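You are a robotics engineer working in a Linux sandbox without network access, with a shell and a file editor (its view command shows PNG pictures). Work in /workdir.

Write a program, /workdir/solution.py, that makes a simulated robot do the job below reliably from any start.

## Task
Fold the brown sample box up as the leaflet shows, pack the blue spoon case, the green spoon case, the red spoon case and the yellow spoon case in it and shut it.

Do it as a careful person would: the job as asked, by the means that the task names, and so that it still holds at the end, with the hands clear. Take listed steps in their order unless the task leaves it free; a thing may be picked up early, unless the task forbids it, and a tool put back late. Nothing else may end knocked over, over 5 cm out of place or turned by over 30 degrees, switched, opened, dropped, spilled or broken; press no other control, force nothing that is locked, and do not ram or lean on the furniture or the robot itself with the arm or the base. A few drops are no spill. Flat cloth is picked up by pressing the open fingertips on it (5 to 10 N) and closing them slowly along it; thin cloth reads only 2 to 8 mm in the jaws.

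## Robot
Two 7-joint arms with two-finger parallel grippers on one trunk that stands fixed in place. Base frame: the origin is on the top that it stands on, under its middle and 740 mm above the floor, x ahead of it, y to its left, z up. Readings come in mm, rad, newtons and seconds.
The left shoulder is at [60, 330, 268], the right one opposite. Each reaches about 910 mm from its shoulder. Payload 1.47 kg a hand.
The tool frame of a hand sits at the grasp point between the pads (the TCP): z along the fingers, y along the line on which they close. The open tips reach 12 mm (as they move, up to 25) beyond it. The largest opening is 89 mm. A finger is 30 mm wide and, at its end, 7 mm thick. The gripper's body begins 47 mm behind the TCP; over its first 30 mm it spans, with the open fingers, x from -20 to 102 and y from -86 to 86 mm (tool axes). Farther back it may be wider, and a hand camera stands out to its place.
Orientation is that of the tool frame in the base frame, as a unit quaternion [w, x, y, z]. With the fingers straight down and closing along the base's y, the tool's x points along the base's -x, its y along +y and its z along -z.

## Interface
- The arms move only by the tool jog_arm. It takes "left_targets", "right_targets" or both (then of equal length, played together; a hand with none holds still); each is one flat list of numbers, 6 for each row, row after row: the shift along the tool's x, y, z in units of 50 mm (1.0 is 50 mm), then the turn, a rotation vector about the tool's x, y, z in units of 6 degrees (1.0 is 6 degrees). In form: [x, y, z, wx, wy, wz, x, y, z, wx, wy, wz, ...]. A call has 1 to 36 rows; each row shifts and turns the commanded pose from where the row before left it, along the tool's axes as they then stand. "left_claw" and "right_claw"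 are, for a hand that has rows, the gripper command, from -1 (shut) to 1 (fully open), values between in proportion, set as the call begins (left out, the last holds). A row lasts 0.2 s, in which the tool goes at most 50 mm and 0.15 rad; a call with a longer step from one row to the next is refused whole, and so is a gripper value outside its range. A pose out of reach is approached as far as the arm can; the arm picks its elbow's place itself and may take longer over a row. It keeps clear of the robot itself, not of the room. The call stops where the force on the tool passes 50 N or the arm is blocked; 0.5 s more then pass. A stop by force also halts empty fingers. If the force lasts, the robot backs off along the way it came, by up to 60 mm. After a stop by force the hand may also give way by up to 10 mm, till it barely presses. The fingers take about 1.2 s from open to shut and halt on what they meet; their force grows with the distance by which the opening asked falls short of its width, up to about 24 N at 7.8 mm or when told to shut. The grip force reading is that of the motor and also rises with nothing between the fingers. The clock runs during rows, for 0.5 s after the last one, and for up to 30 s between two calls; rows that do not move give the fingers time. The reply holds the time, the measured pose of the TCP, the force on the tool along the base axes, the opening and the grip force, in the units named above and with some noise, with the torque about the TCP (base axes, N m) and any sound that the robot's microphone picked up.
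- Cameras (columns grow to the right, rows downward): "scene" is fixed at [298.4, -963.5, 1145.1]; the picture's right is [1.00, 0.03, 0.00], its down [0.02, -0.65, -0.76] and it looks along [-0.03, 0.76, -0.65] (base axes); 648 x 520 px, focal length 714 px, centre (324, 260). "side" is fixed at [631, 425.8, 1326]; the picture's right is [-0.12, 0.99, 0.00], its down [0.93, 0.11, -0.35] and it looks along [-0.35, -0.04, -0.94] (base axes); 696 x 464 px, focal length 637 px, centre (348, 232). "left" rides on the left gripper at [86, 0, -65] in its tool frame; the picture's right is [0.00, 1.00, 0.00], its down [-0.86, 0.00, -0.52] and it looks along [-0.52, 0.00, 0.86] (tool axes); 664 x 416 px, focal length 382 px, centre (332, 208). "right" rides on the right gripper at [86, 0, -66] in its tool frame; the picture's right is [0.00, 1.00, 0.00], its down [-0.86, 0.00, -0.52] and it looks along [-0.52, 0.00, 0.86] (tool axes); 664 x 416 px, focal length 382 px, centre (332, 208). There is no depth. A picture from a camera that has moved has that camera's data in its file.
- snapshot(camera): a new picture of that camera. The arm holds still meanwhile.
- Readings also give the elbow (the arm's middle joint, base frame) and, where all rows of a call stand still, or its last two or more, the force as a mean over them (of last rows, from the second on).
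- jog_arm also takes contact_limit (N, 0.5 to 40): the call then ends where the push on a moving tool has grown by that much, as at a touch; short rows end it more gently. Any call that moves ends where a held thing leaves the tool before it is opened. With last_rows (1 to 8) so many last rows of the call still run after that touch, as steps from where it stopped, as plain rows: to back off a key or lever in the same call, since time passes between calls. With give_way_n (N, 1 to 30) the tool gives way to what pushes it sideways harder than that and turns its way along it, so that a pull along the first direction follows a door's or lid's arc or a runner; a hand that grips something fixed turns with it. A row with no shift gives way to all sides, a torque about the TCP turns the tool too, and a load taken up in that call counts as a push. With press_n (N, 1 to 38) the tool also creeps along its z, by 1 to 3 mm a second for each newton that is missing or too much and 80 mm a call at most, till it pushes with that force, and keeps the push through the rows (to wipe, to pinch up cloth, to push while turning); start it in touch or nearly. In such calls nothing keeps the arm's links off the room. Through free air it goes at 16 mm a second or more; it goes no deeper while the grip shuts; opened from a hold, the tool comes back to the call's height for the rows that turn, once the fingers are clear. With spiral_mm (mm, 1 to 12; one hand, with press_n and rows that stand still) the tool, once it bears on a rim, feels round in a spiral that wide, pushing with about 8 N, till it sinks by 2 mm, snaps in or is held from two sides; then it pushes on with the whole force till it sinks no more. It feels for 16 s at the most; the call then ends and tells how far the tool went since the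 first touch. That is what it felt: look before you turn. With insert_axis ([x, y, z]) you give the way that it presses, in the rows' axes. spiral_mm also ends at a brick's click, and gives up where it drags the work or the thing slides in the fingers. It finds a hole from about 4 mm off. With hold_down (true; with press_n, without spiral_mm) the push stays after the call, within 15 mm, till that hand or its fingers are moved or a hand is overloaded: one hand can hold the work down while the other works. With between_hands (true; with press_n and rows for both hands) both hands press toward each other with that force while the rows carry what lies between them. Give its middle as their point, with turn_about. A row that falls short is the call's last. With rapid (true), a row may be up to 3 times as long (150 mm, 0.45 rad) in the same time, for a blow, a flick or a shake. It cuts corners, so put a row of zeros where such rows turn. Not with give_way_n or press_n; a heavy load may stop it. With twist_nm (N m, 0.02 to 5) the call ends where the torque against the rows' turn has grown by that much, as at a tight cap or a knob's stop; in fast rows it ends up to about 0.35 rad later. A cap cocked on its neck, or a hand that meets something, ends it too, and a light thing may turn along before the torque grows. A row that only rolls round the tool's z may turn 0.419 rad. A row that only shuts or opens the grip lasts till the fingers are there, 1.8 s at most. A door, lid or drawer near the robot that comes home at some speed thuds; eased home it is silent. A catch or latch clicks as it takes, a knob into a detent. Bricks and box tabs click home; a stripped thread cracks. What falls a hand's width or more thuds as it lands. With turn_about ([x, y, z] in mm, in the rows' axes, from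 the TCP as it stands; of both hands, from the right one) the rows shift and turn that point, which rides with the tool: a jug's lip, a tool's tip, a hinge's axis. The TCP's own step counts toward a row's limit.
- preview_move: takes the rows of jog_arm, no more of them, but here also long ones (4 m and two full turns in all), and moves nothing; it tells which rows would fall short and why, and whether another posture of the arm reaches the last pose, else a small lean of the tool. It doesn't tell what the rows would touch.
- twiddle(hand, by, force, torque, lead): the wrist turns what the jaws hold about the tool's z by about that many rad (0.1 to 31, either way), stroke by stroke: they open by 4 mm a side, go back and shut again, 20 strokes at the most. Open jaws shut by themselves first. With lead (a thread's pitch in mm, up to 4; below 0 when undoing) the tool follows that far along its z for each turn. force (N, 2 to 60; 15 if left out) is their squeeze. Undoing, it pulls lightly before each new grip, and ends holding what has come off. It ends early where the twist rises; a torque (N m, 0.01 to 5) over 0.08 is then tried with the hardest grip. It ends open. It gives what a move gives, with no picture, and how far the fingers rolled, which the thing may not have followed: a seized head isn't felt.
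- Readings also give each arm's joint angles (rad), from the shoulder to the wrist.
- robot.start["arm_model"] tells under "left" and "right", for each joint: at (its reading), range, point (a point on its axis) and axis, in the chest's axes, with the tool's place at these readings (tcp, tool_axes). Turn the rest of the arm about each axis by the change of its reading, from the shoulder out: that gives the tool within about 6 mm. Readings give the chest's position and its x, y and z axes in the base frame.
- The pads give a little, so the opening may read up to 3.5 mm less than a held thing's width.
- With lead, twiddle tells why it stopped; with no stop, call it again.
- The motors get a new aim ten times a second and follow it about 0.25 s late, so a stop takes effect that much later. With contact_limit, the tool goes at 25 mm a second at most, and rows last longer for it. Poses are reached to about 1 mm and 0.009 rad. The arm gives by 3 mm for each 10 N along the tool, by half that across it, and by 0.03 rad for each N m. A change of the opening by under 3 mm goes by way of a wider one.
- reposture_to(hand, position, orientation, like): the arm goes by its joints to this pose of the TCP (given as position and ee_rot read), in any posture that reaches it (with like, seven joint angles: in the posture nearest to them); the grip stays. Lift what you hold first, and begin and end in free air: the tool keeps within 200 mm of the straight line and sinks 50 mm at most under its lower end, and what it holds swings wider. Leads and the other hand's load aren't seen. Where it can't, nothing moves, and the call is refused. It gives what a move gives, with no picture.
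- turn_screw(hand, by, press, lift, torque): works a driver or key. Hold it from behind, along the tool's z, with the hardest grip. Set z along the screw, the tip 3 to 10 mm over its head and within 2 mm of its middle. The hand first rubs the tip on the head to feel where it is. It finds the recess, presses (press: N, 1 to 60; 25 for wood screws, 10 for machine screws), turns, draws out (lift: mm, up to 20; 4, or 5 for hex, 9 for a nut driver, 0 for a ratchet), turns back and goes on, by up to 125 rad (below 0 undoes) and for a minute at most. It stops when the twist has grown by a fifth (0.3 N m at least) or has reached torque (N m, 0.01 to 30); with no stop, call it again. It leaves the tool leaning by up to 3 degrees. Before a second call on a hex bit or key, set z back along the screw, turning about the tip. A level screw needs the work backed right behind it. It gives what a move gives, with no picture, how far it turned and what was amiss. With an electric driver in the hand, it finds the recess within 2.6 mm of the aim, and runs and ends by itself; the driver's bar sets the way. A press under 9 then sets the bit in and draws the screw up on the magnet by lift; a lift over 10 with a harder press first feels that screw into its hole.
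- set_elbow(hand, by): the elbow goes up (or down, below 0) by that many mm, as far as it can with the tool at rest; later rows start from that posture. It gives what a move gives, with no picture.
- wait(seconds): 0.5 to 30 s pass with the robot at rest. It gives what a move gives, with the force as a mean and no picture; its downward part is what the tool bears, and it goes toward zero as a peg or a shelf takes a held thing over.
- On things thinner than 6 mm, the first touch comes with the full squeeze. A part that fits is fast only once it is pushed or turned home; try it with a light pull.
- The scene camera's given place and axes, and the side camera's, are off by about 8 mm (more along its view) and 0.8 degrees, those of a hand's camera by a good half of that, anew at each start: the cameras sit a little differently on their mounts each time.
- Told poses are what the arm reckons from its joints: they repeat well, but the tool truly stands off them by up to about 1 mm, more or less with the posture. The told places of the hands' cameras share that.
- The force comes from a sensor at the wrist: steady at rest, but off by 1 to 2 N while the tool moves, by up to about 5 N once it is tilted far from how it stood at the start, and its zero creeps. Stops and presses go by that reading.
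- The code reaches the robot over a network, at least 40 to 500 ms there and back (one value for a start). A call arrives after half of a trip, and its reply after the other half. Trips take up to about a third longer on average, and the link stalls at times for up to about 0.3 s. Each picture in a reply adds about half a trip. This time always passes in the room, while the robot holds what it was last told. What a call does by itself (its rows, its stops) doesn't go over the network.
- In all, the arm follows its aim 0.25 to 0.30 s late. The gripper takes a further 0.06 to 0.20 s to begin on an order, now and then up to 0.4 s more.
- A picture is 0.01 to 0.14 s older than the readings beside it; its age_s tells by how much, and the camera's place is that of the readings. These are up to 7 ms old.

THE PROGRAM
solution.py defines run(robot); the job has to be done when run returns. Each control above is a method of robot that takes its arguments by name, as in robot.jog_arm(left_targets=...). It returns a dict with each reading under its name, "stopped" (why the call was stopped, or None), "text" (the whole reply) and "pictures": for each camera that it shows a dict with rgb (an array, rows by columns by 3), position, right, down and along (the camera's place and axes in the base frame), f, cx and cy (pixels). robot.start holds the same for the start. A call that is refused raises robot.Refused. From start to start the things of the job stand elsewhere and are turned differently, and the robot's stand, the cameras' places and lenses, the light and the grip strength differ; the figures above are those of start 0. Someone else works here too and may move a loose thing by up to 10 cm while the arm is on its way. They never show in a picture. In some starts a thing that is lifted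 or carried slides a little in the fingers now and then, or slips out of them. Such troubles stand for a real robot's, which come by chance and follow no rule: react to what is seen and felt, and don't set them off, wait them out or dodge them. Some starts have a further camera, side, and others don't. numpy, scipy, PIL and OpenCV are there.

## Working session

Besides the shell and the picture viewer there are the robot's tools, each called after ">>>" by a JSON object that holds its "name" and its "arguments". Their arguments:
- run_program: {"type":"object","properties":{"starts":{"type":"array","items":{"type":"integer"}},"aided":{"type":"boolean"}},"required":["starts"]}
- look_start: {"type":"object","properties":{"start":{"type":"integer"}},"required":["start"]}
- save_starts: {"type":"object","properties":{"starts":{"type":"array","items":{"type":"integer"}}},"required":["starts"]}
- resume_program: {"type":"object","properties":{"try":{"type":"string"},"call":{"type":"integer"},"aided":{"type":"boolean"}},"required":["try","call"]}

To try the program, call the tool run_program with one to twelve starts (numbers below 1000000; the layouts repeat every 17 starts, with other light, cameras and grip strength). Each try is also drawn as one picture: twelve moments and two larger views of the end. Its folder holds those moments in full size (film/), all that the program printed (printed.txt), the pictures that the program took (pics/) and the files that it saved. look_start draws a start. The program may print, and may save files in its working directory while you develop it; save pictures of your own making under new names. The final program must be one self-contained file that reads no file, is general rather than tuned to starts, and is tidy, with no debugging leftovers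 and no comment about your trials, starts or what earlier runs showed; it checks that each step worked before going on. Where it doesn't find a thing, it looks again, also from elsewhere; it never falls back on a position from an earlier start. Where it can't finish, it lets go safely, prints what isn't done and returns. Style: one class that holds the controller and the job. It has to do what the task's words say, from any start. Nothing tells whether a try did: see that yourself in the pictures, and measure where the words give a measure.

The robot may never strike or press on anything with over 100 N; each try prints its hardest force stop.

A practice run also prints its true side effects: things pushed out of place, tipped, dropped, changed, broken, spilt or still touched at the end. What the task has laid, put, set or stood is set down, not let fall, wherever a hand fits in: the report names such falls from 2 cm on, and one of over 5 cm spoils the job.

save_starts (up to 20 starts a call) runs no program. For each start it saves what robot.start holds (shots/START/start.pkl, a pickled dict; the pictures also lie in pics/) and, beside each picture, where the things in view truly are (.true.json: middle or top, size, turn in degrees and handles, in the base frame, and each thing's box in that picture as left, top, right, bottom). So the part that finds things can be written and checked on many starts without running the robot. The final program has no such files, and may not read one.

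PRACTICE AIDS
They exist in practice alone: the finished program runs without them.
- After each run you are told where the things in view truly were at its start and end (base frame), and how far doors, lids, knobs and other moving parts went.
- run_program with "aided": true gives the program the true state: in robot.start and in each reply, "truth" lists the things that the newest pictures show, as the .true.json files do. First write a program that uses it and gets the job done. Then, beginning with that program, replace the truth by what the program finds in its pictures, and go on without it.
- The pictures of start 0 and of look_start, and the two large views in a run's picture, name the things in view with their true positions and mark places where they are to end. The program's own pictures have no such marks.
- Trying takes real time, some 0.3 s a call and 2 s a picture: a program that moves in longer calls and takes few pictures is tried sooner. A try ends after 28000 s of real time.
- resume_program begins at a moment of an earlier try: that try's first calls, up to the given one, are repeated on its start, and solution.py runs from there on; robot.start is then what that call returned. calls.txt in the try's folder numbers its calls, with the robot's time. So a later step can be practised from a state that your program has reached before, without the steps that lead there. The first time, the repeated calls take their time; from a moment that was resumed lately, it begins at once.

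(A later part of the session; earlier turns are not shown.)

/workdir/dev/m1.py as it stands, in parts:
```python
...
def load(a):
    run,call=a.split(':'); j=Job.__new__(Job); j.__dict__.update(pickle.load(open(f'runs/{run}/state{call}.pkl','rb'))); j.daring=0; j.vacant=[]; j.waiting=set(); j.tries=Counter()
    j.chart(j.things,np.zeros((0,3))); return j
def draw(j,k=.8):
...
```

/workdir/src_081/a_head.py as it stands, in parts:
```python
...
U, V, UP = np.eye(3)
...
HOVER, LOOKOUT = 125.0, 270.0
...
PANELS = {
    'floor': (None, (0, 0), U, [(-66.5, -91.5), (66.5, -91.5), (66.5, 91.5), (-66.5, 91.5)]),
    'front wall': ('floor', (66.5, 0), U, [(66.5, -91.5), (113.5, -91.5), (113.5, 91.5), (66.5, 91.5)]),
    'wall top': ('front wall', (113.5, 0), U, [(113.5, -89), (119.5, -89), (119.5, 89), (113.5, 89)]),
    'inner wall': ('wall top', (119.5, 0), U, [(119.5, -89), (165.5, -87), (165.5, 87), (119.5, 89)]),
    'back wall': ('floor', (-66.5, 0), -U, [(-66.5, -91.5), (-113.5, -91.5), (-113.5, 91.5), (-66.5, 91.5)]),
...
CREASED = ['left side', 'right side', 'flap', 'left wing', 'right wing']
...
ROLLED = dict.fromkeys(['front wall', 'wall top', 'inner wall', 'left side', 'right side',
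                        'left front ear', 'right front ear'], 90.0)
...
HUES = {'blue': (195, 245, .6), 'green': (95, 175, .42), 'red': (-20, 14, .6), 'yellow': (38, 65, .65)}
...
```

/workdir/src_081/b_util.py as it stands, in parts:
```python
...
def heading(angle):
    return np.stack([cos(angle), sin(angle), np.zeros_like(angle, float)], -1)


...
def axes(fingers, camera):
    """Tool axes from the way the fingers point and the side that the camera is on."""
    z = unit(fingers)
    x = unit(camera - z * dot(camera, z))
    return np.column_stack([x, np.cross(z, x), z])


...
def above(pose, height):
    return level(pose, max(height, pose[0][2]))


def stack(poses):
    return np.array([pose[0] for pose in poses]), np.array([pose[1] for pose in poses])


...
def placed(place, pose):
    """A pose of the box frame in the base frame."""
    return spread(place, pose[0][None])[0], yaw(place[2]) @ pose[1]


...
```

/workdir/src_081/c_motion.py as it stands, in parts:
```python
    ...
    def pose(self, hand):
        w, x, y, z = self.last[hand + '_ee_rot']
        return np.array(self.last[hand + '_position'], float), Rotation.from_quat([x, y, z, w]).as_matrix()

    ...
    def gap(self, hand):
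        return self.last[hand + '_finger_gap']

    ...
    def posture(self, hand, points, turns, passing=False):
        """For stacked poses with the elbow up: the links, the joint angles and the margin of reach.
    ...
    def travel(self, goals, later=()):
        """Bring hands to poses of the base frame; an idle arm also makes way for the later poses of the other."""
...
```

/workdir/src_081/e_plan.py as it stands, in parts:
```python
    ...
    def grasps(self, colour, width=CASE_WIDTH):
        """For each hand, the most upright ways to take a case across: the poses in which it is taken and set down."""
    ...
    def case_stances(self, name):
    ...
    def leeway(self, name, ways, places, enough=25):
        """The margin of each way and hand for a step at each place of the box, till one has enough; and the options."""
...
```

View /workdir/runs/081_start212/film.png

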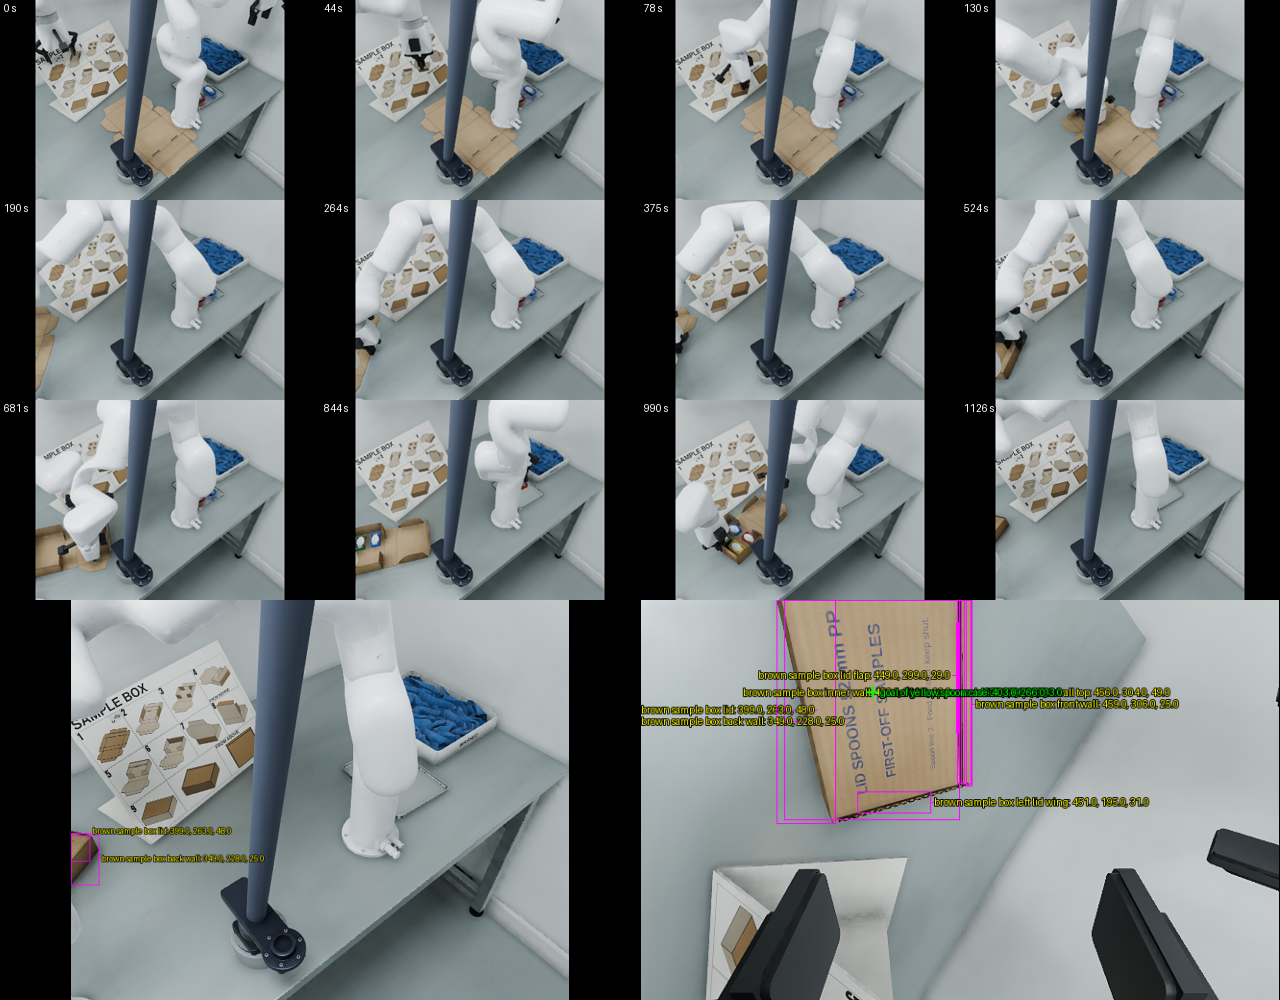

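```bash
cd /workdir && cat src/c_motion.py; ls runs/081_start213/film runs/081_start208/film
```

```text
    # ------------------------------------------------------------------ moving the arms

    def pose(self, hand):
        w, x, y, z = self.last[hand + '_ee_rot']
        return np.array(self.last[hand + '_position'], float), Rotation.from_quat([x, y, z, w]).as_matrix()

    def joints(self, hand):
        return np.array(self.last[hand + '_joint angles'], float)

    def gap(self, hand):
        return self.last[hand + '_finger_gap']

    def force(self, hand):
        """The force on the tool since it was last tared, in the box frame."""
        return (np.array(self.last[hand + '_ft_force'], float) - self.zero[hand]) @ yaw(self.place[2])

    def tare(self, hand):
        self.zero[hand] = np.array(self.last[hand + '_ft_force'], float)

    def jog(self, paths, step=40.0, gaps=None, rest=0, limit=None, check=True):
        """Move hands through lists of poses; a hand without any keeps its aim, and so its push."""
        ways = {hand: subdivided([self.aim[hand], *paths.get(hand, ())], step) for hand in HANDS}
        count = max(map(len, ways.values())) + rest
        ways = {hand: way + way[-1:] * (count - len(way)) for hand, way in ways.items()}
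        extra = {hand + '_claw': float(np.clip(2 * gap / FULL_GAP - 1, -1, 1)) for hand, gap in (gaps or {}).items()}
        if limit:
            extra['contact_limit'] = limit
        for first in range(0, count - 1, 36):
            targets = {hand + '_targets': rows(way[first:first + 37]) for hand, way in ways.items()}
            self.last = self.robot.jog_arm(**targets, **extra)
            self.clicks += self.last['text'].count('click')
            eased = re.search(r'row (\d+).*left the tool', self.last['stopped'] or '')
            if eased and not any(self.load.values()):  # card that gives way between the fingers ends a call too
                self.aim = {hand: self.pose(hand) for hand in HANDS}
                left = min(first + int(eased[1]) + 1, count - 1)
                return self.jog({hand: way[left:] for hand, way in ways.items()}, step, None, 0, limit)
            if self.last['stopped']:
                break
        self.arrive({hand: path[-1] for hand, path in paths.items()}, check)

    def arrive(self, goals, check=True):
        """Note the new aims, or raise if the last call was stopped or fell short of them."""
        if self.last['stopped']:
            self.aim = {hand: self.pose(hand) for hand in HANDS}
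            raise Trouble(self.last['stopped'])
        self.aim.update(goals)
        for hand, goal in goals.items():
            short = norm(self.pose(hand)[0] - goal[0])
            if check and short > 6 + .7 * norm(self.last[hand + '_ft_force']):
                self.jog({hand: [self.pose(hand)]}, check=False)
                self.aim[hand] = self.pose(hand)
                raise Trouble('the %s hand stayed %.0f mm short of its aim' % (hand, short))

    def go(self, hand, poses, gap=None, **options):
        """Move one hand through poses of the box frame."""
        self.jog({hand: [placed(self.place, pose) for pose in poses]},
                 gaps=None if gap is None else {hand: gap}, **options)

    def nudge(self, hand, by, **options):
        """Shift one hand's aim along the axes of the box frame."""
        self.jog({hand: [moved(self.aim[hand], yaw(self.place[2]) @ by)]}, **options)

    def steer(self, hand, pose, **options):
        """Move to a pose of the box frame, aiming off by as much as the load bends the arm aside."""
        bent = np.clip((self.aim[hand][0] - self.pose(hand)[0]) * (1, 1, 0), -8, 8)
        self.go(hand, [moved(pose, bent @ yaw(self.place[2]))], **options)

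    def grip(self, gaps):
        """Open or shut hands and give the fingers time."""
        change = max((abs(gap - self.gap(hand)) for hand, gap in gaps.items()), default=0)
        if change > 1:
            self.jog({}, gaps=gaps, rest=2 + int(change / 14))

    def rise(self, hands=HANDS, height=HOVER):
        self.jog({hand: [above(self.aim[hand], height)] for hand in hands}, step=25)

    def overlook(self, hands=HANDS):
        """Rise as high as there is room, for a wider view."""
        for hand in hands:
            poses = [above(self.aim[hand], height) for height in np.linspace(HOVER, LOOKOUT, 7)[1:]]
            apart = self.apart(self.balls_at(hand, poses, self.gap(hand)), self.balls_now(OTHER[hand]))[:, 0]
            free = np.minimum(self.room(hand, *stack(poses), self.gap(hand)), apart - 15) > 0
            if free[0]:
                self.jog({hand: [poses[np.argmin(np.r_[free, False]) - 1]]})

    # ------------------------------------------------------------------ reach and clearance

    def links(self, hand, joints):
        """TCP, tool axes, wrist and elbow for a stack of joint angles."""
        q = np.atleast_2d(joints) * MIRROR[hand]
        upper = Rotation.from_euler('ZYZ', q[:, :3])
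        lower = upper * Rotation.from_euler('YZ', q[:, 3:5] * (1, 0))
        last = lower * Rotation.from_euler('ZY', q[:, 4:6])
        elbow = self.shoulder[hand] + upper.apply(UPPER_ARM)
        wrist = elbow + lower.apply(FOREARM)
        turns = (last * Rotation.from_rotvec(np.outer(q[:, 6] + np.pi, UP))).as_matrix()
        return wrist + last.apply(WRIST), turns, wrist, elbow

    def posture(self, hand, points, turns, passing=False):
        """For stacked poses with the elbow up: the links, the joint angles and the margin of reach.

        In poses that are only passed, the wrist may straighten: the arm then swings its elbow aside.
        """
        shoulder, fingers = self.shoulder[hand], turns[:, :, 2]
        upper, lower = norm(UPPER_ARM), norm(FOREARM)
        back = points - fingers * WRIST[2]
        outward = unit((back - shoulder) * (1, 1, 0))
        aside = unit(outward - fingers * dot(outward, fingers)[:, None])
        for _ in range(4):
            wrist = back + aside * WRIST[0]
            span, ahead = norm(wrist - shoulder), unit((wrist - shoulder) * (1, 1, 0))
            corner = np.arccos(np.clip((upper ** 2 + span ** 2 - lower ** 2) / (2 * upper * span), -1, 1))
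            rise = np.arcsin((wrist - shoulder)[:, 2] / span) + corner
            elbow = shoulder + upper * (ahead * np.cos(rise)[:, None] + UP * np.sin(rise)[:, None])
            fall = np.arctan2((wrist - elbow)[:, 2], dot(wrist - elbow, ahead)) + np.arctan(FOREARM[0] / FOREARM[2])
            forearm = ahead * np.cos(fall)[:, None] + UP * np.sin(fall)[:, None]
            across = forearm - fingers * dot(forearm, fingers)[:, None]
            bend = dot(across, aside)
            aside = unit(aside + 2 * unit(across) * np.sign(bend)[:, None])
        roll = np.arctan2(dot(aside, turns[:, :, 1]), dot(aside, turns[:, :, 0]))
        pitch = np.arctan2(UPPER_ARM[2], UPPER_ARM[0]) - rise
        sideways, hinge = np.cross(UP, ahead), np.cross(aside, fingers)
        joints = np.stack([np.radians(bearing(ahead)), pitch, 0 * pitch, np.pi / 2 - pitch - fall,
                           np.arctan2(dot(np.cross(sideways, hinge), forearm), dot(sideways, hinge)),
                           np.arctan2(bend, dot(forearm, fingers)), -roll], -1) * MIRROR[hand]
        wrist_margin = np.where(passing & (bend < .3), 99, np.minimum(100 * (2.9 - abs(roll)), 250 * (bend - .12)))
        margin = np.min([span - 150, 632 - span, dot(wrist - shoulder, outward) - 60, wrist_margin], axis=0)
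        return (points, turns, wrist, elbow), joints, margin

    def balls(self, hand, links, gap):
        """The middles of the balls that stand for an arm, those of the hand first."""
        points, turns, wrist, elbow = links
        local = HAND[:, :3] + np.outer(HAND[:, 4], V) * gap
        arm = [wrist + (elbow - wrist) * t for t in (0, .25, .5, .75, 1)] + [(elbow + self.shoulder[hand]) / 2]
        return np.concatenate([points[:, None] + local @ turns.transpose(0, 2, 1), np.stack(arm, 1)], 1)

    def balls_at(self, hand, poses, gap):
        return self.balls(hand, self.posture(hand, *stack(poses))[0], gap)

    def balls_now(self, hand):
        return self.balls(hand, self.pose_links(hand), self.gap(hand))

    def pose_links(self, hand):
        return stack([self.pose(hand)]) + self.links(hand, self.joints(hand))[2:]

    def clearance(self, hand, balls, first=0):
        """How far each stack of balls keeps from the room's things, from this ball on, and from the robot."""
        cells = np.moveaxis((balls - MAP_CORNER) / CELL, -1, 0)
        clear = ndimage.map_coordinates(self.field, cells, order=1, mode='nearest')
        clear[:, :first] = np.inf
        clear[:, ELBOW_BALL] -= ELBOW_BULGE
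        kept = np.interp(balls[:, :len(HAND), 2], (80, 110), (83, 72))  # what the robot keeps free round its feet
        clear[:, :len(HAND)] = np.minimum(clear[:, :len(HAND)], self.off_feet(balls[:, :len(HAND)], kept))
        off = balls - self.shoulder[OTHER[hand]]
        off -= UP * np.clip(off[..., 2:], 0, 110)
        return (np.minimum(clear, norm(off) - SHOULDER_RADIUS) - RADII).min(1)

    def off_feet(self, points, radius=FOOT_RADIUS):
        """How far points stay from the arms' columns and the plugs behind them."""
        x, y, z = np.moveaxis(points, -1, 0)
        ahead, aside = x - self.shoulder['left'][0], abs(y) - self.shoulder['left'][1]
        plug = np.sqrt((ahead + 70) ** 2 + aside ** 2 + (z - 25) ** 2) - 35
        return np.minimum(np.hypot(ahead, aside) - radius, plug)

    def room(self, hand, points, turns, gap=0.0, first=0):
        """For stacked poses, the lesser of the margin of reach and the clearance."""
        links, _, margin = self.posture(hand, points, turns)
        return np.minimum(margin, self.clearance(hand, self.balls(hand, links, gap), first))

    @staticmethod
    def apart(mine, theirs, hands=True):
        """The clearance between two arms, for each posture of one against each of the other."""
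        a, b = mine.reshape(-1, 3), theirs.reshape(-1, 3)
        off = np.sqrt(np.maximum(dot(a, a)[:, None] + dot(b, b) - 2 * a @ b.T, 0))
        off = off.reshape(*mine.shape[:2], *theirs.shape[:2])
        if not hands:
            off[:, :WRIST_BALLS, :, :WRIST_BALLS] = np.inf
        return (off - RADII[:, None, None] - RADII).min(axis=(1, 3))

    # ------------------------------------------------------------------ travelling

    def route(self, hand, start, joints, goal, other):
        """Poses to pass on a free way up, across by the joints and down, or None."""
        box = cKDTree(spread(self.place, edges(self.folds))) if self.place is not None else None

        def free(balls):
            off = (box.query(balls)[0] - RADII).min(1) - self.load[hand] if box else np.full(len(balls), 99.0)
            return np.array([self.clearance(hand, balls), self.apart(balls, other)[:, 0], off]).min(1)

        gap = self.gap(hand)
        ends = np.r_[self.balls(hand, self.links(hand, joints), gap), self.balls_at(hand, [goal], gap)]
        needed = np.minimum(free(ends) - 4, (0, 15, 20))
        foot = self.shoulder[hand] * (1, 1, 0)
        detours = [(0, None), *itertools.product((.5, 0, 1), (400, 300, 235, 500))]
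        ceiling = max(LOOKOUT, start[0][2], goal[0][2]) + 20 if self.done else np.inf
        for shift, (share, radius), height in itertools.product((above, level), detours, (HOVER, 190, 235, LOOKOUT)):
            way = [shift(start, height), shift(goal, height)]
            if radius:
                middle = self.links(hand, (1 - share, share) @ self.posture(hand, *stack(way))[1])
                way.insert(1, (foot + unit((middle[0][0] - foot) * (1, 1, 0)) * radius + UP * height, middle[1][0]))
            _, stops, margin = self.posture(hand, *stack([start, *way, goal]))
            rise = stops[1] - stops[0]
            stops[:2] = joints, joints + rise * (abs(rise).max() < 1)
            passed = np.concatenate([np.linspace(a, b, 12) for a, b in zip(stops, stops[1:])])
            links = self.links(hand, passed)
            heights = links[0][12:-12, 2]
            if (margin[1:-1].min() >= min(0, margin[[0, -1]].min()) - 5
                    and HOVER - 25 < heights.min() and heights.max() < ceiling
                    and np.all(free(self.balls(hand, links, gap)) >= needed)):
                return way + [goal]
        return None

    def follow(self, hand, way):
        """Take a route: straight up, across by the joints where it is far, and straight down."""
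        if norm(way[0][0] - self.aim[hand][0]) > 2:
            self.jog({hand: way[:1]}, step=25)
        for pose in way[1:-1]:
            like = self.posture(hand, *stack([pose]))[1][0]
            if abs(like - self.joints(hand)).max() < .3:
                self.jog({hand: [pose]})
                continue
            x, y, z, w = Rotation.from_matrix(pose[1]).as_quat().tolist()
            self.aim[OTHER[hand]] = self.pose(OTHER[hand])
            try:
                self.last = self.robot.reposture_to(hand=hand, position=pose[0].tolist(), orientation=[w, x, y, z],
                                                    like=like.tolist())
            except self.robot.Refused as refusal:
                raise NoWay('the %s arm was refused its way: %s' % (hand, refusal))
            self.arrive({hand: pose})
        if norm(way[-1][0] - way[-2][0]) > 2:
            self.jog({hand: way[-1:]}, step=25)

    def rests(self, hand, avoid):
        """Poses in which an arm may wait clear of some postures of the other, the best first."""
        foot = self.shoulder[hand] * (1, 1, 0)
        roll = self.joints(hand)[6] * MIRROR[hand][6]
        poses = [(foot + heading(angle) * radius + UP * height, axes(-UP, heading(angle - np.degrees(turn))))
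                 for angle in range(-90, 91, 15) for radius in (270, 330, 400) for height in (170, 250)
                 for turn in (np.clip(roll, -2.6, 2.6), 0, 1.5, -1.5)]
        links, joints, margin = self.posture(hand, *stack(poses))
        balls = self.balls(hand, links, self.gap(hand))
        room, apart = np.minimum(margin, self.clearance(hand, balls)), self.apart(balls, avoid).min(1)
        merit = np.minimum(apart, 90) + np.minimum(room, 25) - 10 * abs(joints - self.joints(hand)).sum(1)
        return [poses[i] for i in np.argsort(-merit) if room[i] > 3 and apart[i] > 5][:1]

    def travel(self, goals, later=()):
        """Bring hands to poses of the base frame; an idle arm also makes way for the later poses of the other."""
        goals = dict(goals)
        ends = {hand: self.balls_at(hand, [goal, *later], self.gap(hand)) for hand, goal in goals.items()}
        for hand in HANDS:
            if hand not in goals and self.apart(self.balls_now(hand), ends[OTHER[hand]]).min() < 40:
                goals.update({hand: pose for pose in self.rests(hand, ends[OTHER[hand]])})
        asides = [[(hand, pose) for pose in self.rests(
            hand, np.concatenate([self.balls_now(OTHER[hand]), ends.get(OTHER[hand], self.balls_now(OTHER[hand]))]))]
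            for hand in HANDS]
        for before in ([], *asides, asides[0] + asides[1], asides[1] + asides[0]):
            for order in itertools.permutations(goals.items()):
                at = {hand: (self.aim[hand], self.joints(hand)) for hand in HANDS}
                balls, legs = {hand: self.balls_now(hand) for hand in HANDS}, []
                for hand, goal in before + list(order):
                    end = self.balls_at(hand, [goal], self.gap(hand))
                    way = self.apart(end, balls[OTHER[hand]]).min() > -3 and self.route(
                        hand, *at[hand], goal, balls[OTHER[hand]])
                    if not way:
                        break
                    legs.append((hand, way))
                    at[hand], balls[hand] = (goal, self.posture(hand, *stack([goal]))[1][0]), end
                else:
                    for hand, way in legs:
                        self.follow(hand, way)
                    return
        raise NoWay('there is no free way for the arms')
runs/081_start208/film:
00_0s.png
01_36s.png
02_90s.png
03_150s.png
04_244s.png
05_347s.png
06_552s.png
07_760s.png
08_992s.png
09_1160s.png
10_1356s.png
11_1575s.png

runs/081_start213/film:
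00_0s.png
01_40s.png
02_82s.png
03_144s.png
04_204s.png
05_286s.png
06_395s.png
07_545s.png
08_715s.png
09_892s.png
10_1045s.png
11_1195s.png
```

```bash
cd /workdir && cat dev/p4.py; cat dev/m1.py; cat mk.py; cat src/b_init.py; ls runs/080_start72 | head; head -c 600 runs/081_start208/calls.txt; wc -l runs/081_start208/calls.txt
```

```text
from p1 import *
for a in sys.argv[1:]:
    run,call=a.split(':'); j=Job.__new__(Job); j.__dict__.update(pickle.load(open(f'runs/{run}/state{call}.pkl','rb'))); j.daring=0; j.vacant=[]; j.waiting=set(); j.tries=Counter()
    j.table=j.table[np.minimum(abs(j.table[:,0]),abs(j.table[:,1]))<.1] if '13' in run else j.table
    j.chart(j.things,np.zeros((0,3))); simulate(j,a)
from p1 import *
def load(a):
    run,call=a.split(':'); j=Job.__new__(Job); j.__dict__.update(pickle.load(open(f'runs/{run}/state{call}.pkl','rb'))); j.daring=0; j.vacant=[]; j.waiting=set(); j.tries=Counter()
    j.chart(j.things,np.zeros((0,3))); return j
def draw(j,k=.8):
    im=np.full((int(800*k),int(1400*k),3),255,np.uint8)
    def px(p): return np.int32(np.c_[(750-p[:,1])*k,(680-p[:,0])*k])
    for p,q in zip(j.things,px(j.things)):
        if p[2]<130: cv2.circle(im,tuple(map(int,q)),2,(255,0,0) if p[2]>60 else (0,150,0) if p[2]>20 else (0,0,255),-1)
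    h=j.inside[ConvexHull(j.inside[:,:2]).vertices]; cv2.polylines(im,[px(h)],True,(128,128,128))
    for c in panels(j.folds).values(): cv2.polylines(im,[px(spread(j.place,c[:len(c)//2]))],True,(0,0,0))
    for s in j.shoulder.values(): cv2.circle(im,tuple(map(int,px(s[None])[0])),int(64*k),(0,0,0))
    cv2.circle(im,tuple(map(int,px(np.zeros((1,3)))[0])),int(50*k),(0,0,0))
    for c in j.cases.values(): cv2.polylines(im,[px(spread(c,np.array([(-31,-18,0),(31,-18,0),(31,18,0),(-31,18,0)])))],True,(200,0,200))
    return im
if __name__=='__main__':
    ims=[draw(load(a)) for a in sys.argv[1:]]
    cv2.imwrite('v/m.png',np.concatenate(ims,0)[...,::-1])
"""mk.py [stop=NAME] [from=RUN:CALL] [patch=CODE]: build solution.py with the dev wrapper"""
import sys,subprocess,base64,zlib
a=dict(x.split('=',1) for x in sys.argv[1:])
res,call='',0
if a.get('patch','').endswith('.py'): a['patch']=open(a['patch']).read()
if a.get('once','').endswith('.py'): a['once']=open(a['once']).read()
if 'from' in a:
    run,call=a['from'].split(':'); res=base64.b64encode(zlib.compress(open(f'runs/{run}/state{call}.pkl','rb').read())).decode()
open('/tmp/opt.py','w').write(f"\n\nSTOP={a.get('stop')!r}\nCALL={a.get('call',call)}\nPATCH={a.get('patch','')!r}\nONCE={a.get('once','')!r}\nRESUME={res!r}\n")
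subprocess.run(['./build.sh','/tmp/opt.py','dev/w.py'])


class Job:
    """The controller of both arms, and the job that it does with them."""

    def __init__(self, robot):
        start = robot.start
        self.robot, self.last = robot, start
        self.shoulder = {hand: np.add(start['chest position'], start['arm_model'][hand]['point'][1]) for hand in HANDS}
        self.aim = {hand: self.pose(hand) for hand in HANDS}
        self.zero = {hand: np.zeros(3) for hand in HANDS}
        self.load = {hand: 0.0 for hand in HANDS}
        self.mounts = np.zeros((2, 6))
        self.tints = {hand: np.ones(3, np.float32) for hand in HANDS}
        self.place, self.folds, self.cases, self.packed, self.vacant = None, {}, {}, [], []
        self.done, self.tries, self.barred, self.calibrated, self.clicks = set(), Counter(), [], False, 0
        self.table, self.daring, self.waiting = np.zeros((0, 3)), 0, set()
        self.inside = np.array([picture['position'] for picture in start['pictures'].values()], float)
        arms = [self.discs(self.balls_now(hand)[0], RADII + 45) for hand in HANDS]
        self.chart(np.zeros((0, 3)), np.concatenate([*arms, self.discs(list(self.shoulder.values()), ELBOW_ROOM)]))
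calls.txt
film
film.png
log.txt
pics
printed.txt
solution.py
state149.pkl
state194.pkl
state212.pkl
1 3.8 s jog_arm
2 5.7 s reposture_to
3 5.9 s snapshot
4 7.3 s jog_arm
5 7.5 s snapshot
6 9.0 s jog_arm
7 9.2 s snapshot
8 12.4 s reposture_to
9 12.6 s snapshot
10 14.0 s jog_arm
11 14.2 s snapshot
12 15.7 s jog_arm
13 15.9 s snapshot
14 18.2 s reposture_to
15 20.8 s reposture_to
16 21.0 s snapshot
17 22.4 s jog_arm
18 22.6 s snapshot
19 24.1 s jog_arm
20 24.3 s snapshot
21 26.9 s reposture_to
22 29.3 s reposture_to
23 29.5 s snapshot
24 31.0 s jog_arm
25 31.2 s snapshot
26 32.6 s jog_arm
27 32.8 s snapshot
28 36.0 s reposture_to
29 36.2 s snapshot
30 37.7 s jog_arm
31 37.9 s snapshot
32 39.4 s877 runs/081_start208/calls.txt
```

View /workdir/runs/081_start213/film.png

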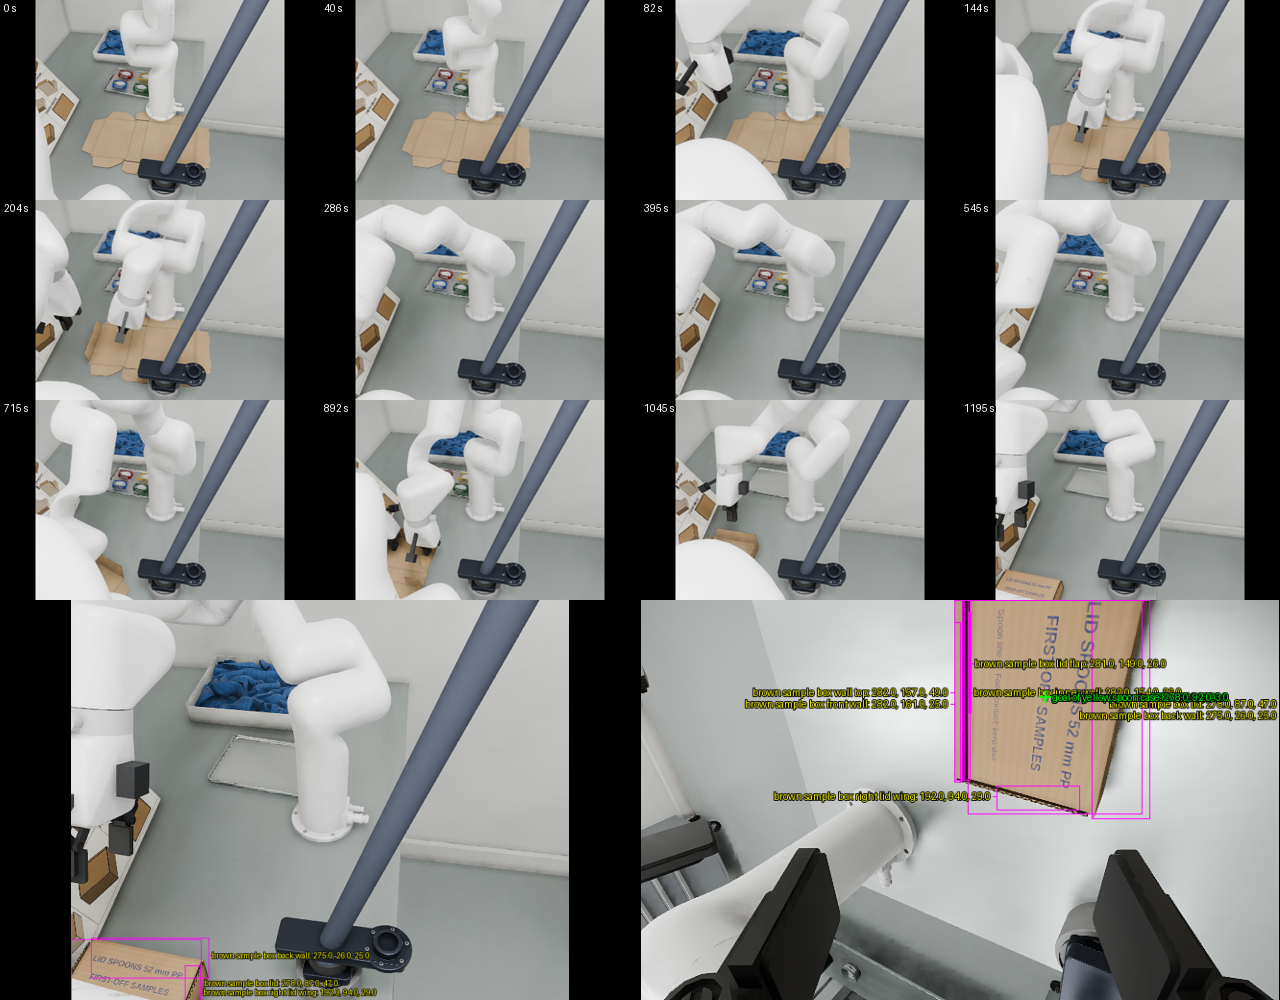

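View /workdir/runs/081_start212/film/10_990s.png

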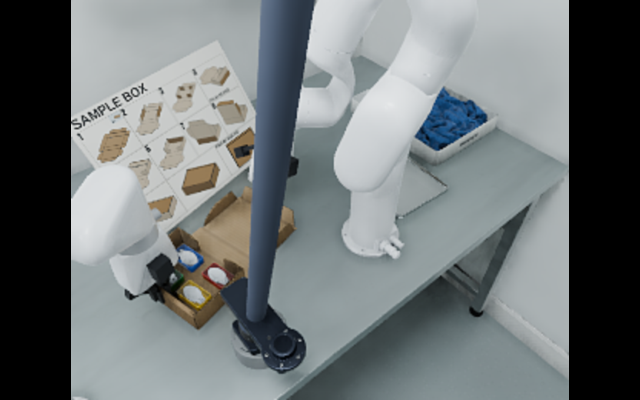

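```bash
cd /workdir && cat dev/p1.py; cat runs/080_start72/log.txt | tail -40; ls runs/*/state*.pkl | awk -F/ '{print $2}' | uniq | tail -40 | tr '\n' ' '; cat src/a_head.py | sed -n 1,94p
```

```text
from v3 import *
def job(n):
    j=Job.__new__(Job); j.__dict__.update(pickle.load(open(f'sv/job{n}.pkl','rb'))); j.done=set(); j.packed=[]; j.goal=None; j.barred=[]; j.daring=0; j.vacant=[]; j.waiting=set()
    j.cases={c:np.r_[j.T[c+' spoon case']['centre'][:2],j.T[c+' spoon case']['yaw']] for c in HUES}
    return j
def finish(j,name,way):
    j.done.add(name)
    if 'side' in name: j.folds[name]=82; j.folds[name[:-4]+'front ear']=j.folds[name[:-4]+'back ear']=-33
    elif name=='front wall': j.folds.update(ROLLED)
    elif name in HUES: j.packed.append(way.slot); j.vacant.append(j.cases[name])
    elif name=='back wall': j.folds.update({'back wall':40,'lid':2})
    else: j.folds[name]=72 if name=='flap' else 83
def simulate(j,n,im=None):
    log=[]; t0=time.time(); k=.42
    def px(p): return np.int32(np.c_[(900-p[:,1])*k,(770-p[:,0])*k])
    for it in range(90):
      try:
        steps=j.steps()
        if not steps: break
        if not j.done: steps=j.opening(steps)
        name,st,act=steps[0]
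        if name in HUES and not j.grasps(name):
            ok=[s for s,g,t in itertools.product(j.vacant,j.grasps(name,CASE_LENGTH),(90,-90)) if j.can_grasp(g.hand,placed(s+UP*t,g.held),CASE_LENGTH)]
            if not ok: raise Trouble('unreachable '+name)
            j.cases[name]=ok[0]; log.append('DRAW')
        M,O=j.leeway(name,st(name),j.place[None],99); m=M.max(0); o=[O[M[:-1,0].argmax()]] if O else []
        if m[0]>0: finish(j,name,o[0][0]); j.daring=0; j.waiting=set(); log.append('%s%s%.0f'%(''.join(w[0] for w in name.split()).upper(),o[0][1][0],m[0]))
        else:
            p=j.plan_move(steps); leg=p.leg if j.done else p.leg[:8]; g=j.box_room(leg,edges(j.folds,spacing=8))[:,0].min()+12-j.daring/2; log.append('g%.0f'%g); j.place=leg[-1]+np.random.default_rng(it+len(n.__repr__())).normal(0,1,3)*(2,2,.7); log.append('>%s%d(%.0f,%.0f,%.0f)'%(p.hand[0],len(leg),*leg[-1][:2],wrap(leg[-1][2])))
            if im is not None:
                cv2.polylines(im,[px(leg)],False,(0,0,0),2)
                for c in panels(j.folds).values(): cv2.polylines(im,[px(spread(j.place,c[:len(c)//2]))],True,[(255,0,0),(0,150,0),(0,0,255),(0,0,0)][len(j.done)//4])
      except Trouble as e:
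        log.append('!!'+name)
        if not(isinstance(e,NoPlace) and j.make_do(name)): j.tries[name]+=1; log.append('FAIL')
        if j.tries[name]>0: break
    print(n,' '.join(log),'%.0fs'%(time.time()-t0),flush=True)
if __name__=='__main__':
  ims=[]
  for n in map(int,sys.argv[1:]):
    j=job(n); im=mapim(j).copy(); simulate(j,n,im); cv2.putText(im,str(n),(5,25),0,1,(0,0,0),2); ims.append(im)
  for i in range(0,len(ims),6): save(f'v/plan{sys.argv[1]}_{i//6}.png',ims[i:i+6])
649 snap left settle/look/snap
  FIT 0.85 [268.7  13.5  94.2] RS=90 RFE=90 RBE=90 LS=90 LFE=90 LBE=90 WT=90 FW=90 IW=90 LW=95 RW=96 FL=74 BW=40 LID=-1
  TRU ERR [2.6 1.1 0.2] tilt 0 FW=89 LFE=90 WT=86 IW=93 LS=89 RFE=90 LBE=91 BW=39 RS=89 RBE=92 LW=92 LID=1 FL=75 RW=92
== STEP lid call 649 try 0 t 1148 real 1896 mem 327
650 1150s jog shut_lid/begin/grip L [ 60.9   0.4 270. ] F[-0.1 -0.3  0.2] g0.0 R [-253.9    0.3  173.6] F[ 0.1 -0.   0.3] g0.0 
651 1152s rep shut_lid/begin/travel R [-276.     0.1  124.7] F[0.1 0.3 0.3] g0.0 
652 1157s rep shut_lid/begin/travel L [101.1   0.  124.4] F[-0.1  0.1  0. ] g0.0 
653 1158s jog begin/confirm/overlook L [101.2   0.  149. ] F[-0.2 -0.4 -0.2] g0.0 
654 1160s jog begin/confirm/overlook R [-276.7    1.2  270.8] F[-0.2  0.2  0.2] g0.0 
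655 snap right confirm/look/snap
  FIT 0.85 [269.3  14.4  93.7] RS=90 RFE=90 RBE=90 LS=90 LFE=90 LBE=90 WT=90 FW=90 IW=90 LW=95 RW=91 FL=72 BW=35 LID=5
  TRU ERR [ 3.5  0.5 -0.3] tilt 0 FW=89 LFE=90 WT=86 IW=93 LS=89 RFE=90 LBE=91 BW=39 RS=89 RBE=92 LW=92 LID=1 FL=75 RW=92
656 1162s jog shut_lid/begin/confirm L [ 99.8   1.5 124.9] F[ 0.3 -0.   0.1] g0.0 R [-277.5   -2.   124.6] F[-0.  -0.1  0.3] g0.0 
657 1166s jog shut_lid/grip L [ 99.8   1.5 124.8] F[ 0.1 -0.1  0. ] g79.9 R [-277.4   -2.   124.6] F[0.  0.2 0. ] g84.5 
658 1167s jog shut_lid/descend L [101.   -0.4 124.6] F[-0.1  0.  -0.1] g79.9 
659 1171s jog shut_lid/descend L [100.9  -0.3  42.5] F[-0.  -0.5 -0.1] g79.9 
660 1172s jog shut_lid L [88.6 -0.  42.2] F[ 0.1 -0.   0.2] g79.9 
661 1173s jog shut_lid/descend R [-276.6   -0.3  124.8] F[-0.  -0.2  0.2] g84.5 
662 1177s jog shut_lid/descend R [-276.    -0.1   42.7] F[ 0.   0.2 -0.1] g84.5 
663 1184s jog shut_lid R [-72.5  -0.4  95.8] F[-1.6 -0.5  1.2] g84.8 
664 1187s jog shut_lid R [-39.8  -0.8  71.4] F[-1.5  0.4  1.1] g84.8 
665 1190s jog shut_lid L [ 95.5  -0.1 102.2] F[-0.1  0.1  0. ] g79.9 
666 1194s jog shut_lid L [72.7 -0.3 76.7] F[ 1.4 -0.6  0.3] g80.5 
667 1196s jog shut_lid R [-39.7  -1.2  61.6] F[-0.6  1.   3. ] g85.1 
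668 1198s jog shut_lid L [109.7  -0.7  93.4] F[ 0.1 -0.3  0.1] g79.9 
669 1200s jog shut_lid R [-39.6  -0.5  54.9] F[0.5 0.4 1.9] g84.8 
670 1201s jog shut_lid R [-39.3  -0.5  50.8] F[0.6 0.5 1.7] g84.8 
671 1202s jog shut_lid R [-38.9  -0.5  46.5] F[0.8 0.2 1.6] g84.8 
672 1204s jog shut_lid R [-38.7  -0.7  43.4] F[0.5 0.6 1.7] g84.8 
673 1205s jog shut_lid R [-38.6  -0.6  40.9] F[1.3 0.1 2.2] g84.8 
674 1211s wai shut_lid 
675 1213s jog shut_lid R [-41.4  -0.8  52. ] F[0.1 0.3 0.1] g84.5 
676 1215s jog shut_lid R [-62.2  -0.6  91.3] F[0.  0.3 0.1] g84.5 
677 1216s jog shut_lid/settle/let_go L [113.1   0.3 102.5] F[0.  0.  0.2] g79.9 R [-66.7  -0.1  99.7] F[0.4 0.2 0. ] g84.5 
678 1217s jog settle/let_go/rise L [112.8   0.  124.6] F[-0.1  0.2 -0.2] g79.9 R [-66.8   0.  125.1] F[0.4 0.4 0.1] g84.5 
679 1219s jog shut_lid/settle/overlook R [-67.2   0.5 270.7] F[0.2 0.2 0. ] g84.5 
680 snap right settle/look/snap
  FIT 0.89 [270.7  16.9  93.7] RS=90 RFE=90 RBE=90 LS=90 LFE=90 LBE=90 WT=90 FW=90 IW=90 LW=90 RW=90 FL=90 BW=88 LID=90
  TRU ERR [ 1.8 -0.8 -0.3] tilt 0 FW=89 LFE=90 WT=86 IW=93 LS=89 RFE=90 LBE=91 BW=39 RS=89 RBE=92 LW=92 LID=92 FL=87 RW=91
END t 1219 real 2012 mem 327
071_start32 071_start33 072_start34 072_start36 072_start40 072_start42 072_start43 072_start44 072_start45 072_start46 072_start47 072_start48 072_start49 072_start50 073_start42 078_start42 079_start51 079_start52 079_start53 079_start54 079_start55 079_start59 079_start60 079_start62 079_start63 079_start64 079_start66 079_start68 080_start100 080_start69 080_start70 080_start71 080_start72 080_start73 080_start74 080_start76 080_start77 080_start80 080_start83 080_start97 """Fold the sample box, pack the four spoon cases and shut the lid.

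Lengths are in mm and angles in degrees.  A pose is (TCP, tool axes).  The box frame has its origin
under the middle of the box's floor, u toward the front wall, v to the left of u and z up; a place
is (x, y, angle) of that frame on the table.
"""
import itertools
import re
from collections import Counter
from contextlib import suppress
from types import SimpleNamespace

import cv2
import numpy as np
from scipy import ndimage, sparse
from scipy.optimize import least_squares
from scipy.sparse.csgraph import connected_components, dijkstra
from scipy.spatial import ConvexHull, cKDTree
from scipy.spatial.transform import Rotation

HANDS = ('left', 'right')
OTHER = {'left': 'right', 'right': 'left'}
U, V, UP = np.eye(3)

# The arm: each link's end in that link's axes, and the joints that turn the other way on the left.
UPPER_ARM, FOREARM, WRIST = np.array([[52.5, 0, 293], [-77.5, 0, 342.5], [-76, 0, 247]])
MIRROR = {'left': np.array([-1, 1, -1, 1, -1, 1, -1]), 'right': np.ones(7)}
FOOT_RADIUS, SHOULDER_RADIUS, ELBOW_ROOM = 64.0, 140.0, 230.0
# The hand as balls in the tool frame: x, y, z, radius, and the share of the opening added to y.
HAND = np.array([[0, s * y, z, r, s * k] for y, z, r, k in
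                 ((3, 11, 13, .5), (5, -10, 16, .5), (22, -40, 23, .42), (13, -78, 38, 0), (13, -112, 38, 0))
                 for s in (1, -1)]
                + [[-40, 0, -102, 25, 0], [52, 0, -108, 20, 0], [92, 0, -82, 27, 0],
                   [0, 0, -158, 43, 0], [0, 0, -203, 45, 0], [0, 0, -247, 48, 0]], float)
LINK_BALLS, WRIST_BALLS = 6, 14
RADII = np.r_[HAND[:, 3], 58, 58, 58, 60, 66, 62]
ELBOW_BALL, ELBOW_BULGE = -2, 30.0  # the elbow's housing stands out sideways beyond its ball
CAMERA_PLACE = np.array([86.0, 0.0, -65.0])
CAMERA_AXES = np.array([[0, -.855, -.519], [1, 0, 0], [0, -.519, .855]])
STEREO_STEPS = CAMERA_AXES.T[:2] * [[45], [-45]]
FULL_GAP = 88.8
HOVER, LOOKOUT = 125.0, 270.0
STRIDES = (30, 15, 7)

# The map of the room: its lowest corner, its number of cells and their size.
MAP_CORNER, MAP_SHAPE, CELL = np.array([-400.0, -1000.0, 0.0]), (130, 200, 45), 10.0
AREA = np.array([(x, y, 0) for x in range(0, 601, 50) for y in range(-650, 651, 50)], float)

# The blank: panel -> (the panel it hangs on, a point of its crease, the way out from there, outline).
CARD = 3.0
PANELS = {
    'floor': (None, (0, 0), U, [(-66.5, -91.5), (66.5, -91.5), (66.5, 91.5), (-66.5, 91.5)]),
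    'front wall': ('floor', (66.5, 0), U, [(66.5, -91.5), (113.5, -91.5), (113.5, 91.5), (66.5, 91.5)]),
    'wall top': ('front wall', (113.5, 0), U, [(113.5, -89), (119.5, -89), (119.5, 89), (113.5, 89)]),
    'inner wall': ('wall top', (119.5, 0), U, [(119.5, -89), (165.5, -87), (165.5, 87), (119.5, 89)]),
    'back wall': ('floor', (-66.5, 0), -U, [(-66.5, -91.5), (-113.5, -91.5), (-113.5, 91.5), (-66.5, 91.5)]),
    'lid': ('back wall', (-113.5, 0), -U, [(-113.5, -87), (-236, -87), (-236, 87), (-113.5, 87)]),
    'flap': ('lid', (-236, 0), -U, [(-236, -82), (-274, -70), (-274, 70), (-236, 82)]),
}
SIDES = {'left': -1, 'right': 1}
for side_name, sign in SIDES.items():
    for part, (parent, crease, out, corners) in {
        'side': ('floor', (0, 91.5), V, [(-63.5, 91.5), (63.5, 91.5), (63.5, 138.5), (-63.5, 138.5)]),
        'front ear': (side_name + ' side', (63.5, 115), U,
                      [(63.5, 93.5), (123.5, 93.5), (123.5, 127), (103.5, 137), (63.5, 137)]),
        'back ear': (side_name + ' side', (-63.5, 115), -U,
                     [(-63.5, 93.5), (-117.5, 93.5), (-117.5, 127), (-97.5, 137), (-63.5, 137)]),
        'wing': ('lid', (-185, 87), V, [(-119, 87), (-125, 101), (-139, 114.5), (-160, 126), (-214, 126), (-229, 87)]),
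        'tab': ('inner wall', (165.5, 51), U, [(165.5, 33), (168.5, 33), (168.5, 69), (165.5, 69)]),
    }.items():
        PANELS[side_name + ' ' + part] = (parent, np.multiply(crease, (1, sign)), out * (1, sign, 1),
                                          np.multiply(corners, (1, sign)))
LID_PIVOT, BACK_HEIGHT, LID_LENGTH = np.array([-66.5, 0, CARD / 2]), 47.0, 122.5
PINCH = np.array([63.5, 0, 26])
# The way of the inner fingertip as it rolls the front wall: u, z, the opening and the outward lean of the hand.
OVER_THE_TOP = [(68, 81, 62, 8), (60, 78.4, 62, 12), (53, 73.8, 62, 16), (47, 67.4, 62, 19), (43, 60, 62, 20)]
DOWN_INSIDE = [(41, 57, 50, 20), (39.5, 53, 41, 19), (36, 44, 41, 14), (33, 33, 40, 6), (31, 27, 40, 0),
               (35, 20, 34, 0), (39.5, 14, 29, 0), (40.5, 6, 29, 0)]
SETTING = 36  # rows for which a fold is held so that it springs back less
CREASED = ['left side', 'right side', 'flap', 'left wing', 'right wing']
# The folds that may come before their turn if the box is hemmed in, and what has to be done before each.
NEEDS = {**dict.fromkeys(CREASED, ()), **{name: [PANELS[name][0]] for name in PANELS if 'ear' in name},
         'front wall': ['left front ear', 'right front ear']}
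ROLLED = dict.fromkeys(['front wall', 'wall top', 'inner wall', 'left side', 'right side',
                        'left front ear', 'right front ear'], 90.0)
SHUT = dict.fromkeys(['back wall', 'lid', 'flap', 'left wing', 'right wing', 'left back ear', 'right back ear'], 90.0)

# The cases: their size, the corners of their dark outline, the range of hue and the saturation of each, and their
# places in the box.
CASE_LENGTH, CASE_WIDTH = 62.0, 36.0
CASE_CORNERS = np.array(list(itertools.product((-29, 29), (-16, 16), (5, 20))), float)
HUES = {'blue': (195, 245, .6), 'green': (95, 175, .42), 'red': (-20, 14, .6), 'yellow': (38, 65, .65)}
SLOTS = np.array([(u, v, 0) for u in (-28, 23) for v in (-40, 40)], float)
GRASP_PLAY, GRASP_HEIGHT, DRAG_GAP = 16.0, 8.0, 70.0
```

```bash
cd /workdir && ls runs/081_start208/pics | tail -5; ls runs/081_start208/pics | wc -l; awk '$2>690 && $2<900' runs/081_start208/calls.txt | awk '{printf "%s:%s:%s ", $1,$2,substr($4,1,4)}'
```

```text
914_right.png
916_right.json
916_right.png
920_left.json
920_left.png
376
373:691.6:jog_ 374:692.5:jog_ 375:694.0:jog_ 376:694.3:snap 377:696.6:jog_ 378:704.5:jog_ 379:706.1:jog_ 380:707.2:jog_ 381:708.8:jog_ 382:708.9:snap 383:709.3:snap 384:715.4:repo 385:721.4:repo 386:721.6:snap 387:724.6:jog_ 388:725.7:jog_ 389:729.6:jog_ 390:731.6:jog_ 391:733.7:jog_ 392:735.9:jog_ 393:738.1:jog_ 394:740.6:jog_ 395:743.2:jog_ 396:745.5:jog_ 397:746.7:jog_ 398:748.4:jog_ 399:749.5:jog_ 400:750.9:jog_ 401:752.0:jog_ 402:752.2:snap 403:754.2:jog_ 404:756.5:repo 405:758.4:repo 406:758.6:snap 407:758.9:snap 408:760.4:jog_ 409:764.9:jog_ 410:766.9:jog_ 411:768.4:jog_ 412:769.9:jog_ 413:771.0:jog_ 414:771.2:snap 415:772.6:jog_ 416:777.4:jog_ 417:779.3:jog_ 418:781.4:jog_ 419:783.4:jog_ 420:785.1:jog_ 421:786.6:jog_ 422:788.2:jog_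 423:789.5:jog_ 424:790.7:jog_ 425:792.4:jog_ 426:794.2:jog_ 427:795.9:jog_ 428:797.7:jog_ 429:798.6:jog_ 430:800.0:jog_ 431:800.2:snap 432:802.5:jog_ 433:810.5:jog_ 434:812.0:jog_ 435:813.2:jog_ 436:814.7:jog_ 437:814.9:snap 438:815.2:snap 439:817.1:repo 440:819.8:repo 441:821.8:repo 442:822.0:snap 443:822.3:snap 444:823.7:jog_ 445:828.2:jog_ 446:830.2:jog_ 447:831.7:jog_ 448:833.2:jog_ 449:834.6:jog_ 450:835.5:jog_ 451:835.7:snap 452:837.1:jog_ 453:841.8:jog_ 454:843.7:jog_ 455:845.9:jog_ 456:847.8:jog_ 457:849.1:jog_ 458:850.9:jog_ 459:852.6:jog_ 460:854.3:jog_ 461:856.1:jog_ 462:857.0:jog_ 463:858.4:jog_ 464:858.5:snap 465:860.9:jog_ 466:866.7:jog_ 467:868.2:jog_ 468:869.3:jog_ 469:870.9:jog_ 470:871.1:snap 471:871.4:snap 472:894.4:repo 473:894.6:snap 474:896.6:jog_ 475:897.8:jog_ 
```

```bash
cd /workdir && cat > dev/r1.py <<'EOF'
from m1 import *
j=load('080_start72:212')
print(j.place,j.done,j.cases)
j.done=set(n for n in PANELS if 'ear' in n)|set(CREASED)|{'front wall'}
j.folds.update(ROLLED); j.folds.update({'left wing':90,'right wing':90,'flap':72,'left back ear':90,'right back ear':90})
j.place=np.array([210,79,85.]); j.packed=[]
class R:
    class Refused(Exception): pass
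def put(j,hand,pose,gap):
    j.aim[hand]=pose; x,y,z,w=Rotation.from_matrix(pose[1]).as_quat()
    j.last=dict(j.last); j.last[hand+'_position']=list(pose[0]); j.last[hand+'_ee_rot']=[w,x,y,z]
    j.last[hand+'_joint angles']=list(j.posture(hand,*stack([pose]))[1][0]); j.last[hand+'_finger_gap']=gap
j.follow=lambda hand,way: put(j,hand,way[-1],j.gap(hand))
put(j,'left',(np.array([330,500,250.]),axes(-UP,heading(30))),0)
for name in HUES:
    ways=j.case_stances(name)
    M,O=j.leeway(name,ways,j.place[None],99)
    print(name,j.cases[name].round(),[(g.hand,g.slant) for g in j.grasps(name)])
    for m,(way,hand) in zip(M[:,0],O):
        if m<=0: continue
        put(j,hand,above(way.grasp.pose,HOVER),36); j.load[hand]=12
        t=placed(j.place,way.work[0]); t0=time.time()
        try: j.travel({hand:above(t,HOVER)},[t]); ok='ok'
        except NoWay: ok='NOWAY'
        print('  ',hand,way.slot,'m%.0f'%m,ok,'%.1fs'%(time.time()-t0),j.posture(hand,*stack([above(way.grasp.pose,HOVER),above(t,HOVER)]))[1].round(2).tolist())
cv2.imwrite('v/m.png',draw(j)[...,::-1])
EOF
cd /workdir && time python dev/r1.py
```

```text
[272.7   2.1   4.4] {'left side', 'left front ear', 'right side'} {'blue': array([250.7, 322.4,  90. ]), 'green': array([256.5, 420.6,  84. ]), 'red': array([175.7, 327.5,  84. ]), 'yellow': array([182.6, 425.6,  87. ])}
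Traceback (most recent call last):
  File "/workdir/dev/r1.py", line 14, in <module>
    put(j,'left',(np.array([330,500,250.]),axes(-UP,heading(30))),0)
    ~~~^^^^^^^^^^^^^^^^^^^^^^^^^^^^^^^^^^^^^^^^^^^^^^^^^^^^^^^^^^^^^
  File "/workdir/dev/r1.py", line 11, in put
    j.last=dict(j.last); j.last[hand+'_position']=list(pose[0]); j.last[hand+'_ee_rot']=[w,x,y,z]
                ^^^^^^
AttributeError: 'Job' object has no attribute 'last'. Did you mean: 'cast'?

real	0m0.931s
user	0m0.612s
sys	0m0.128s
```

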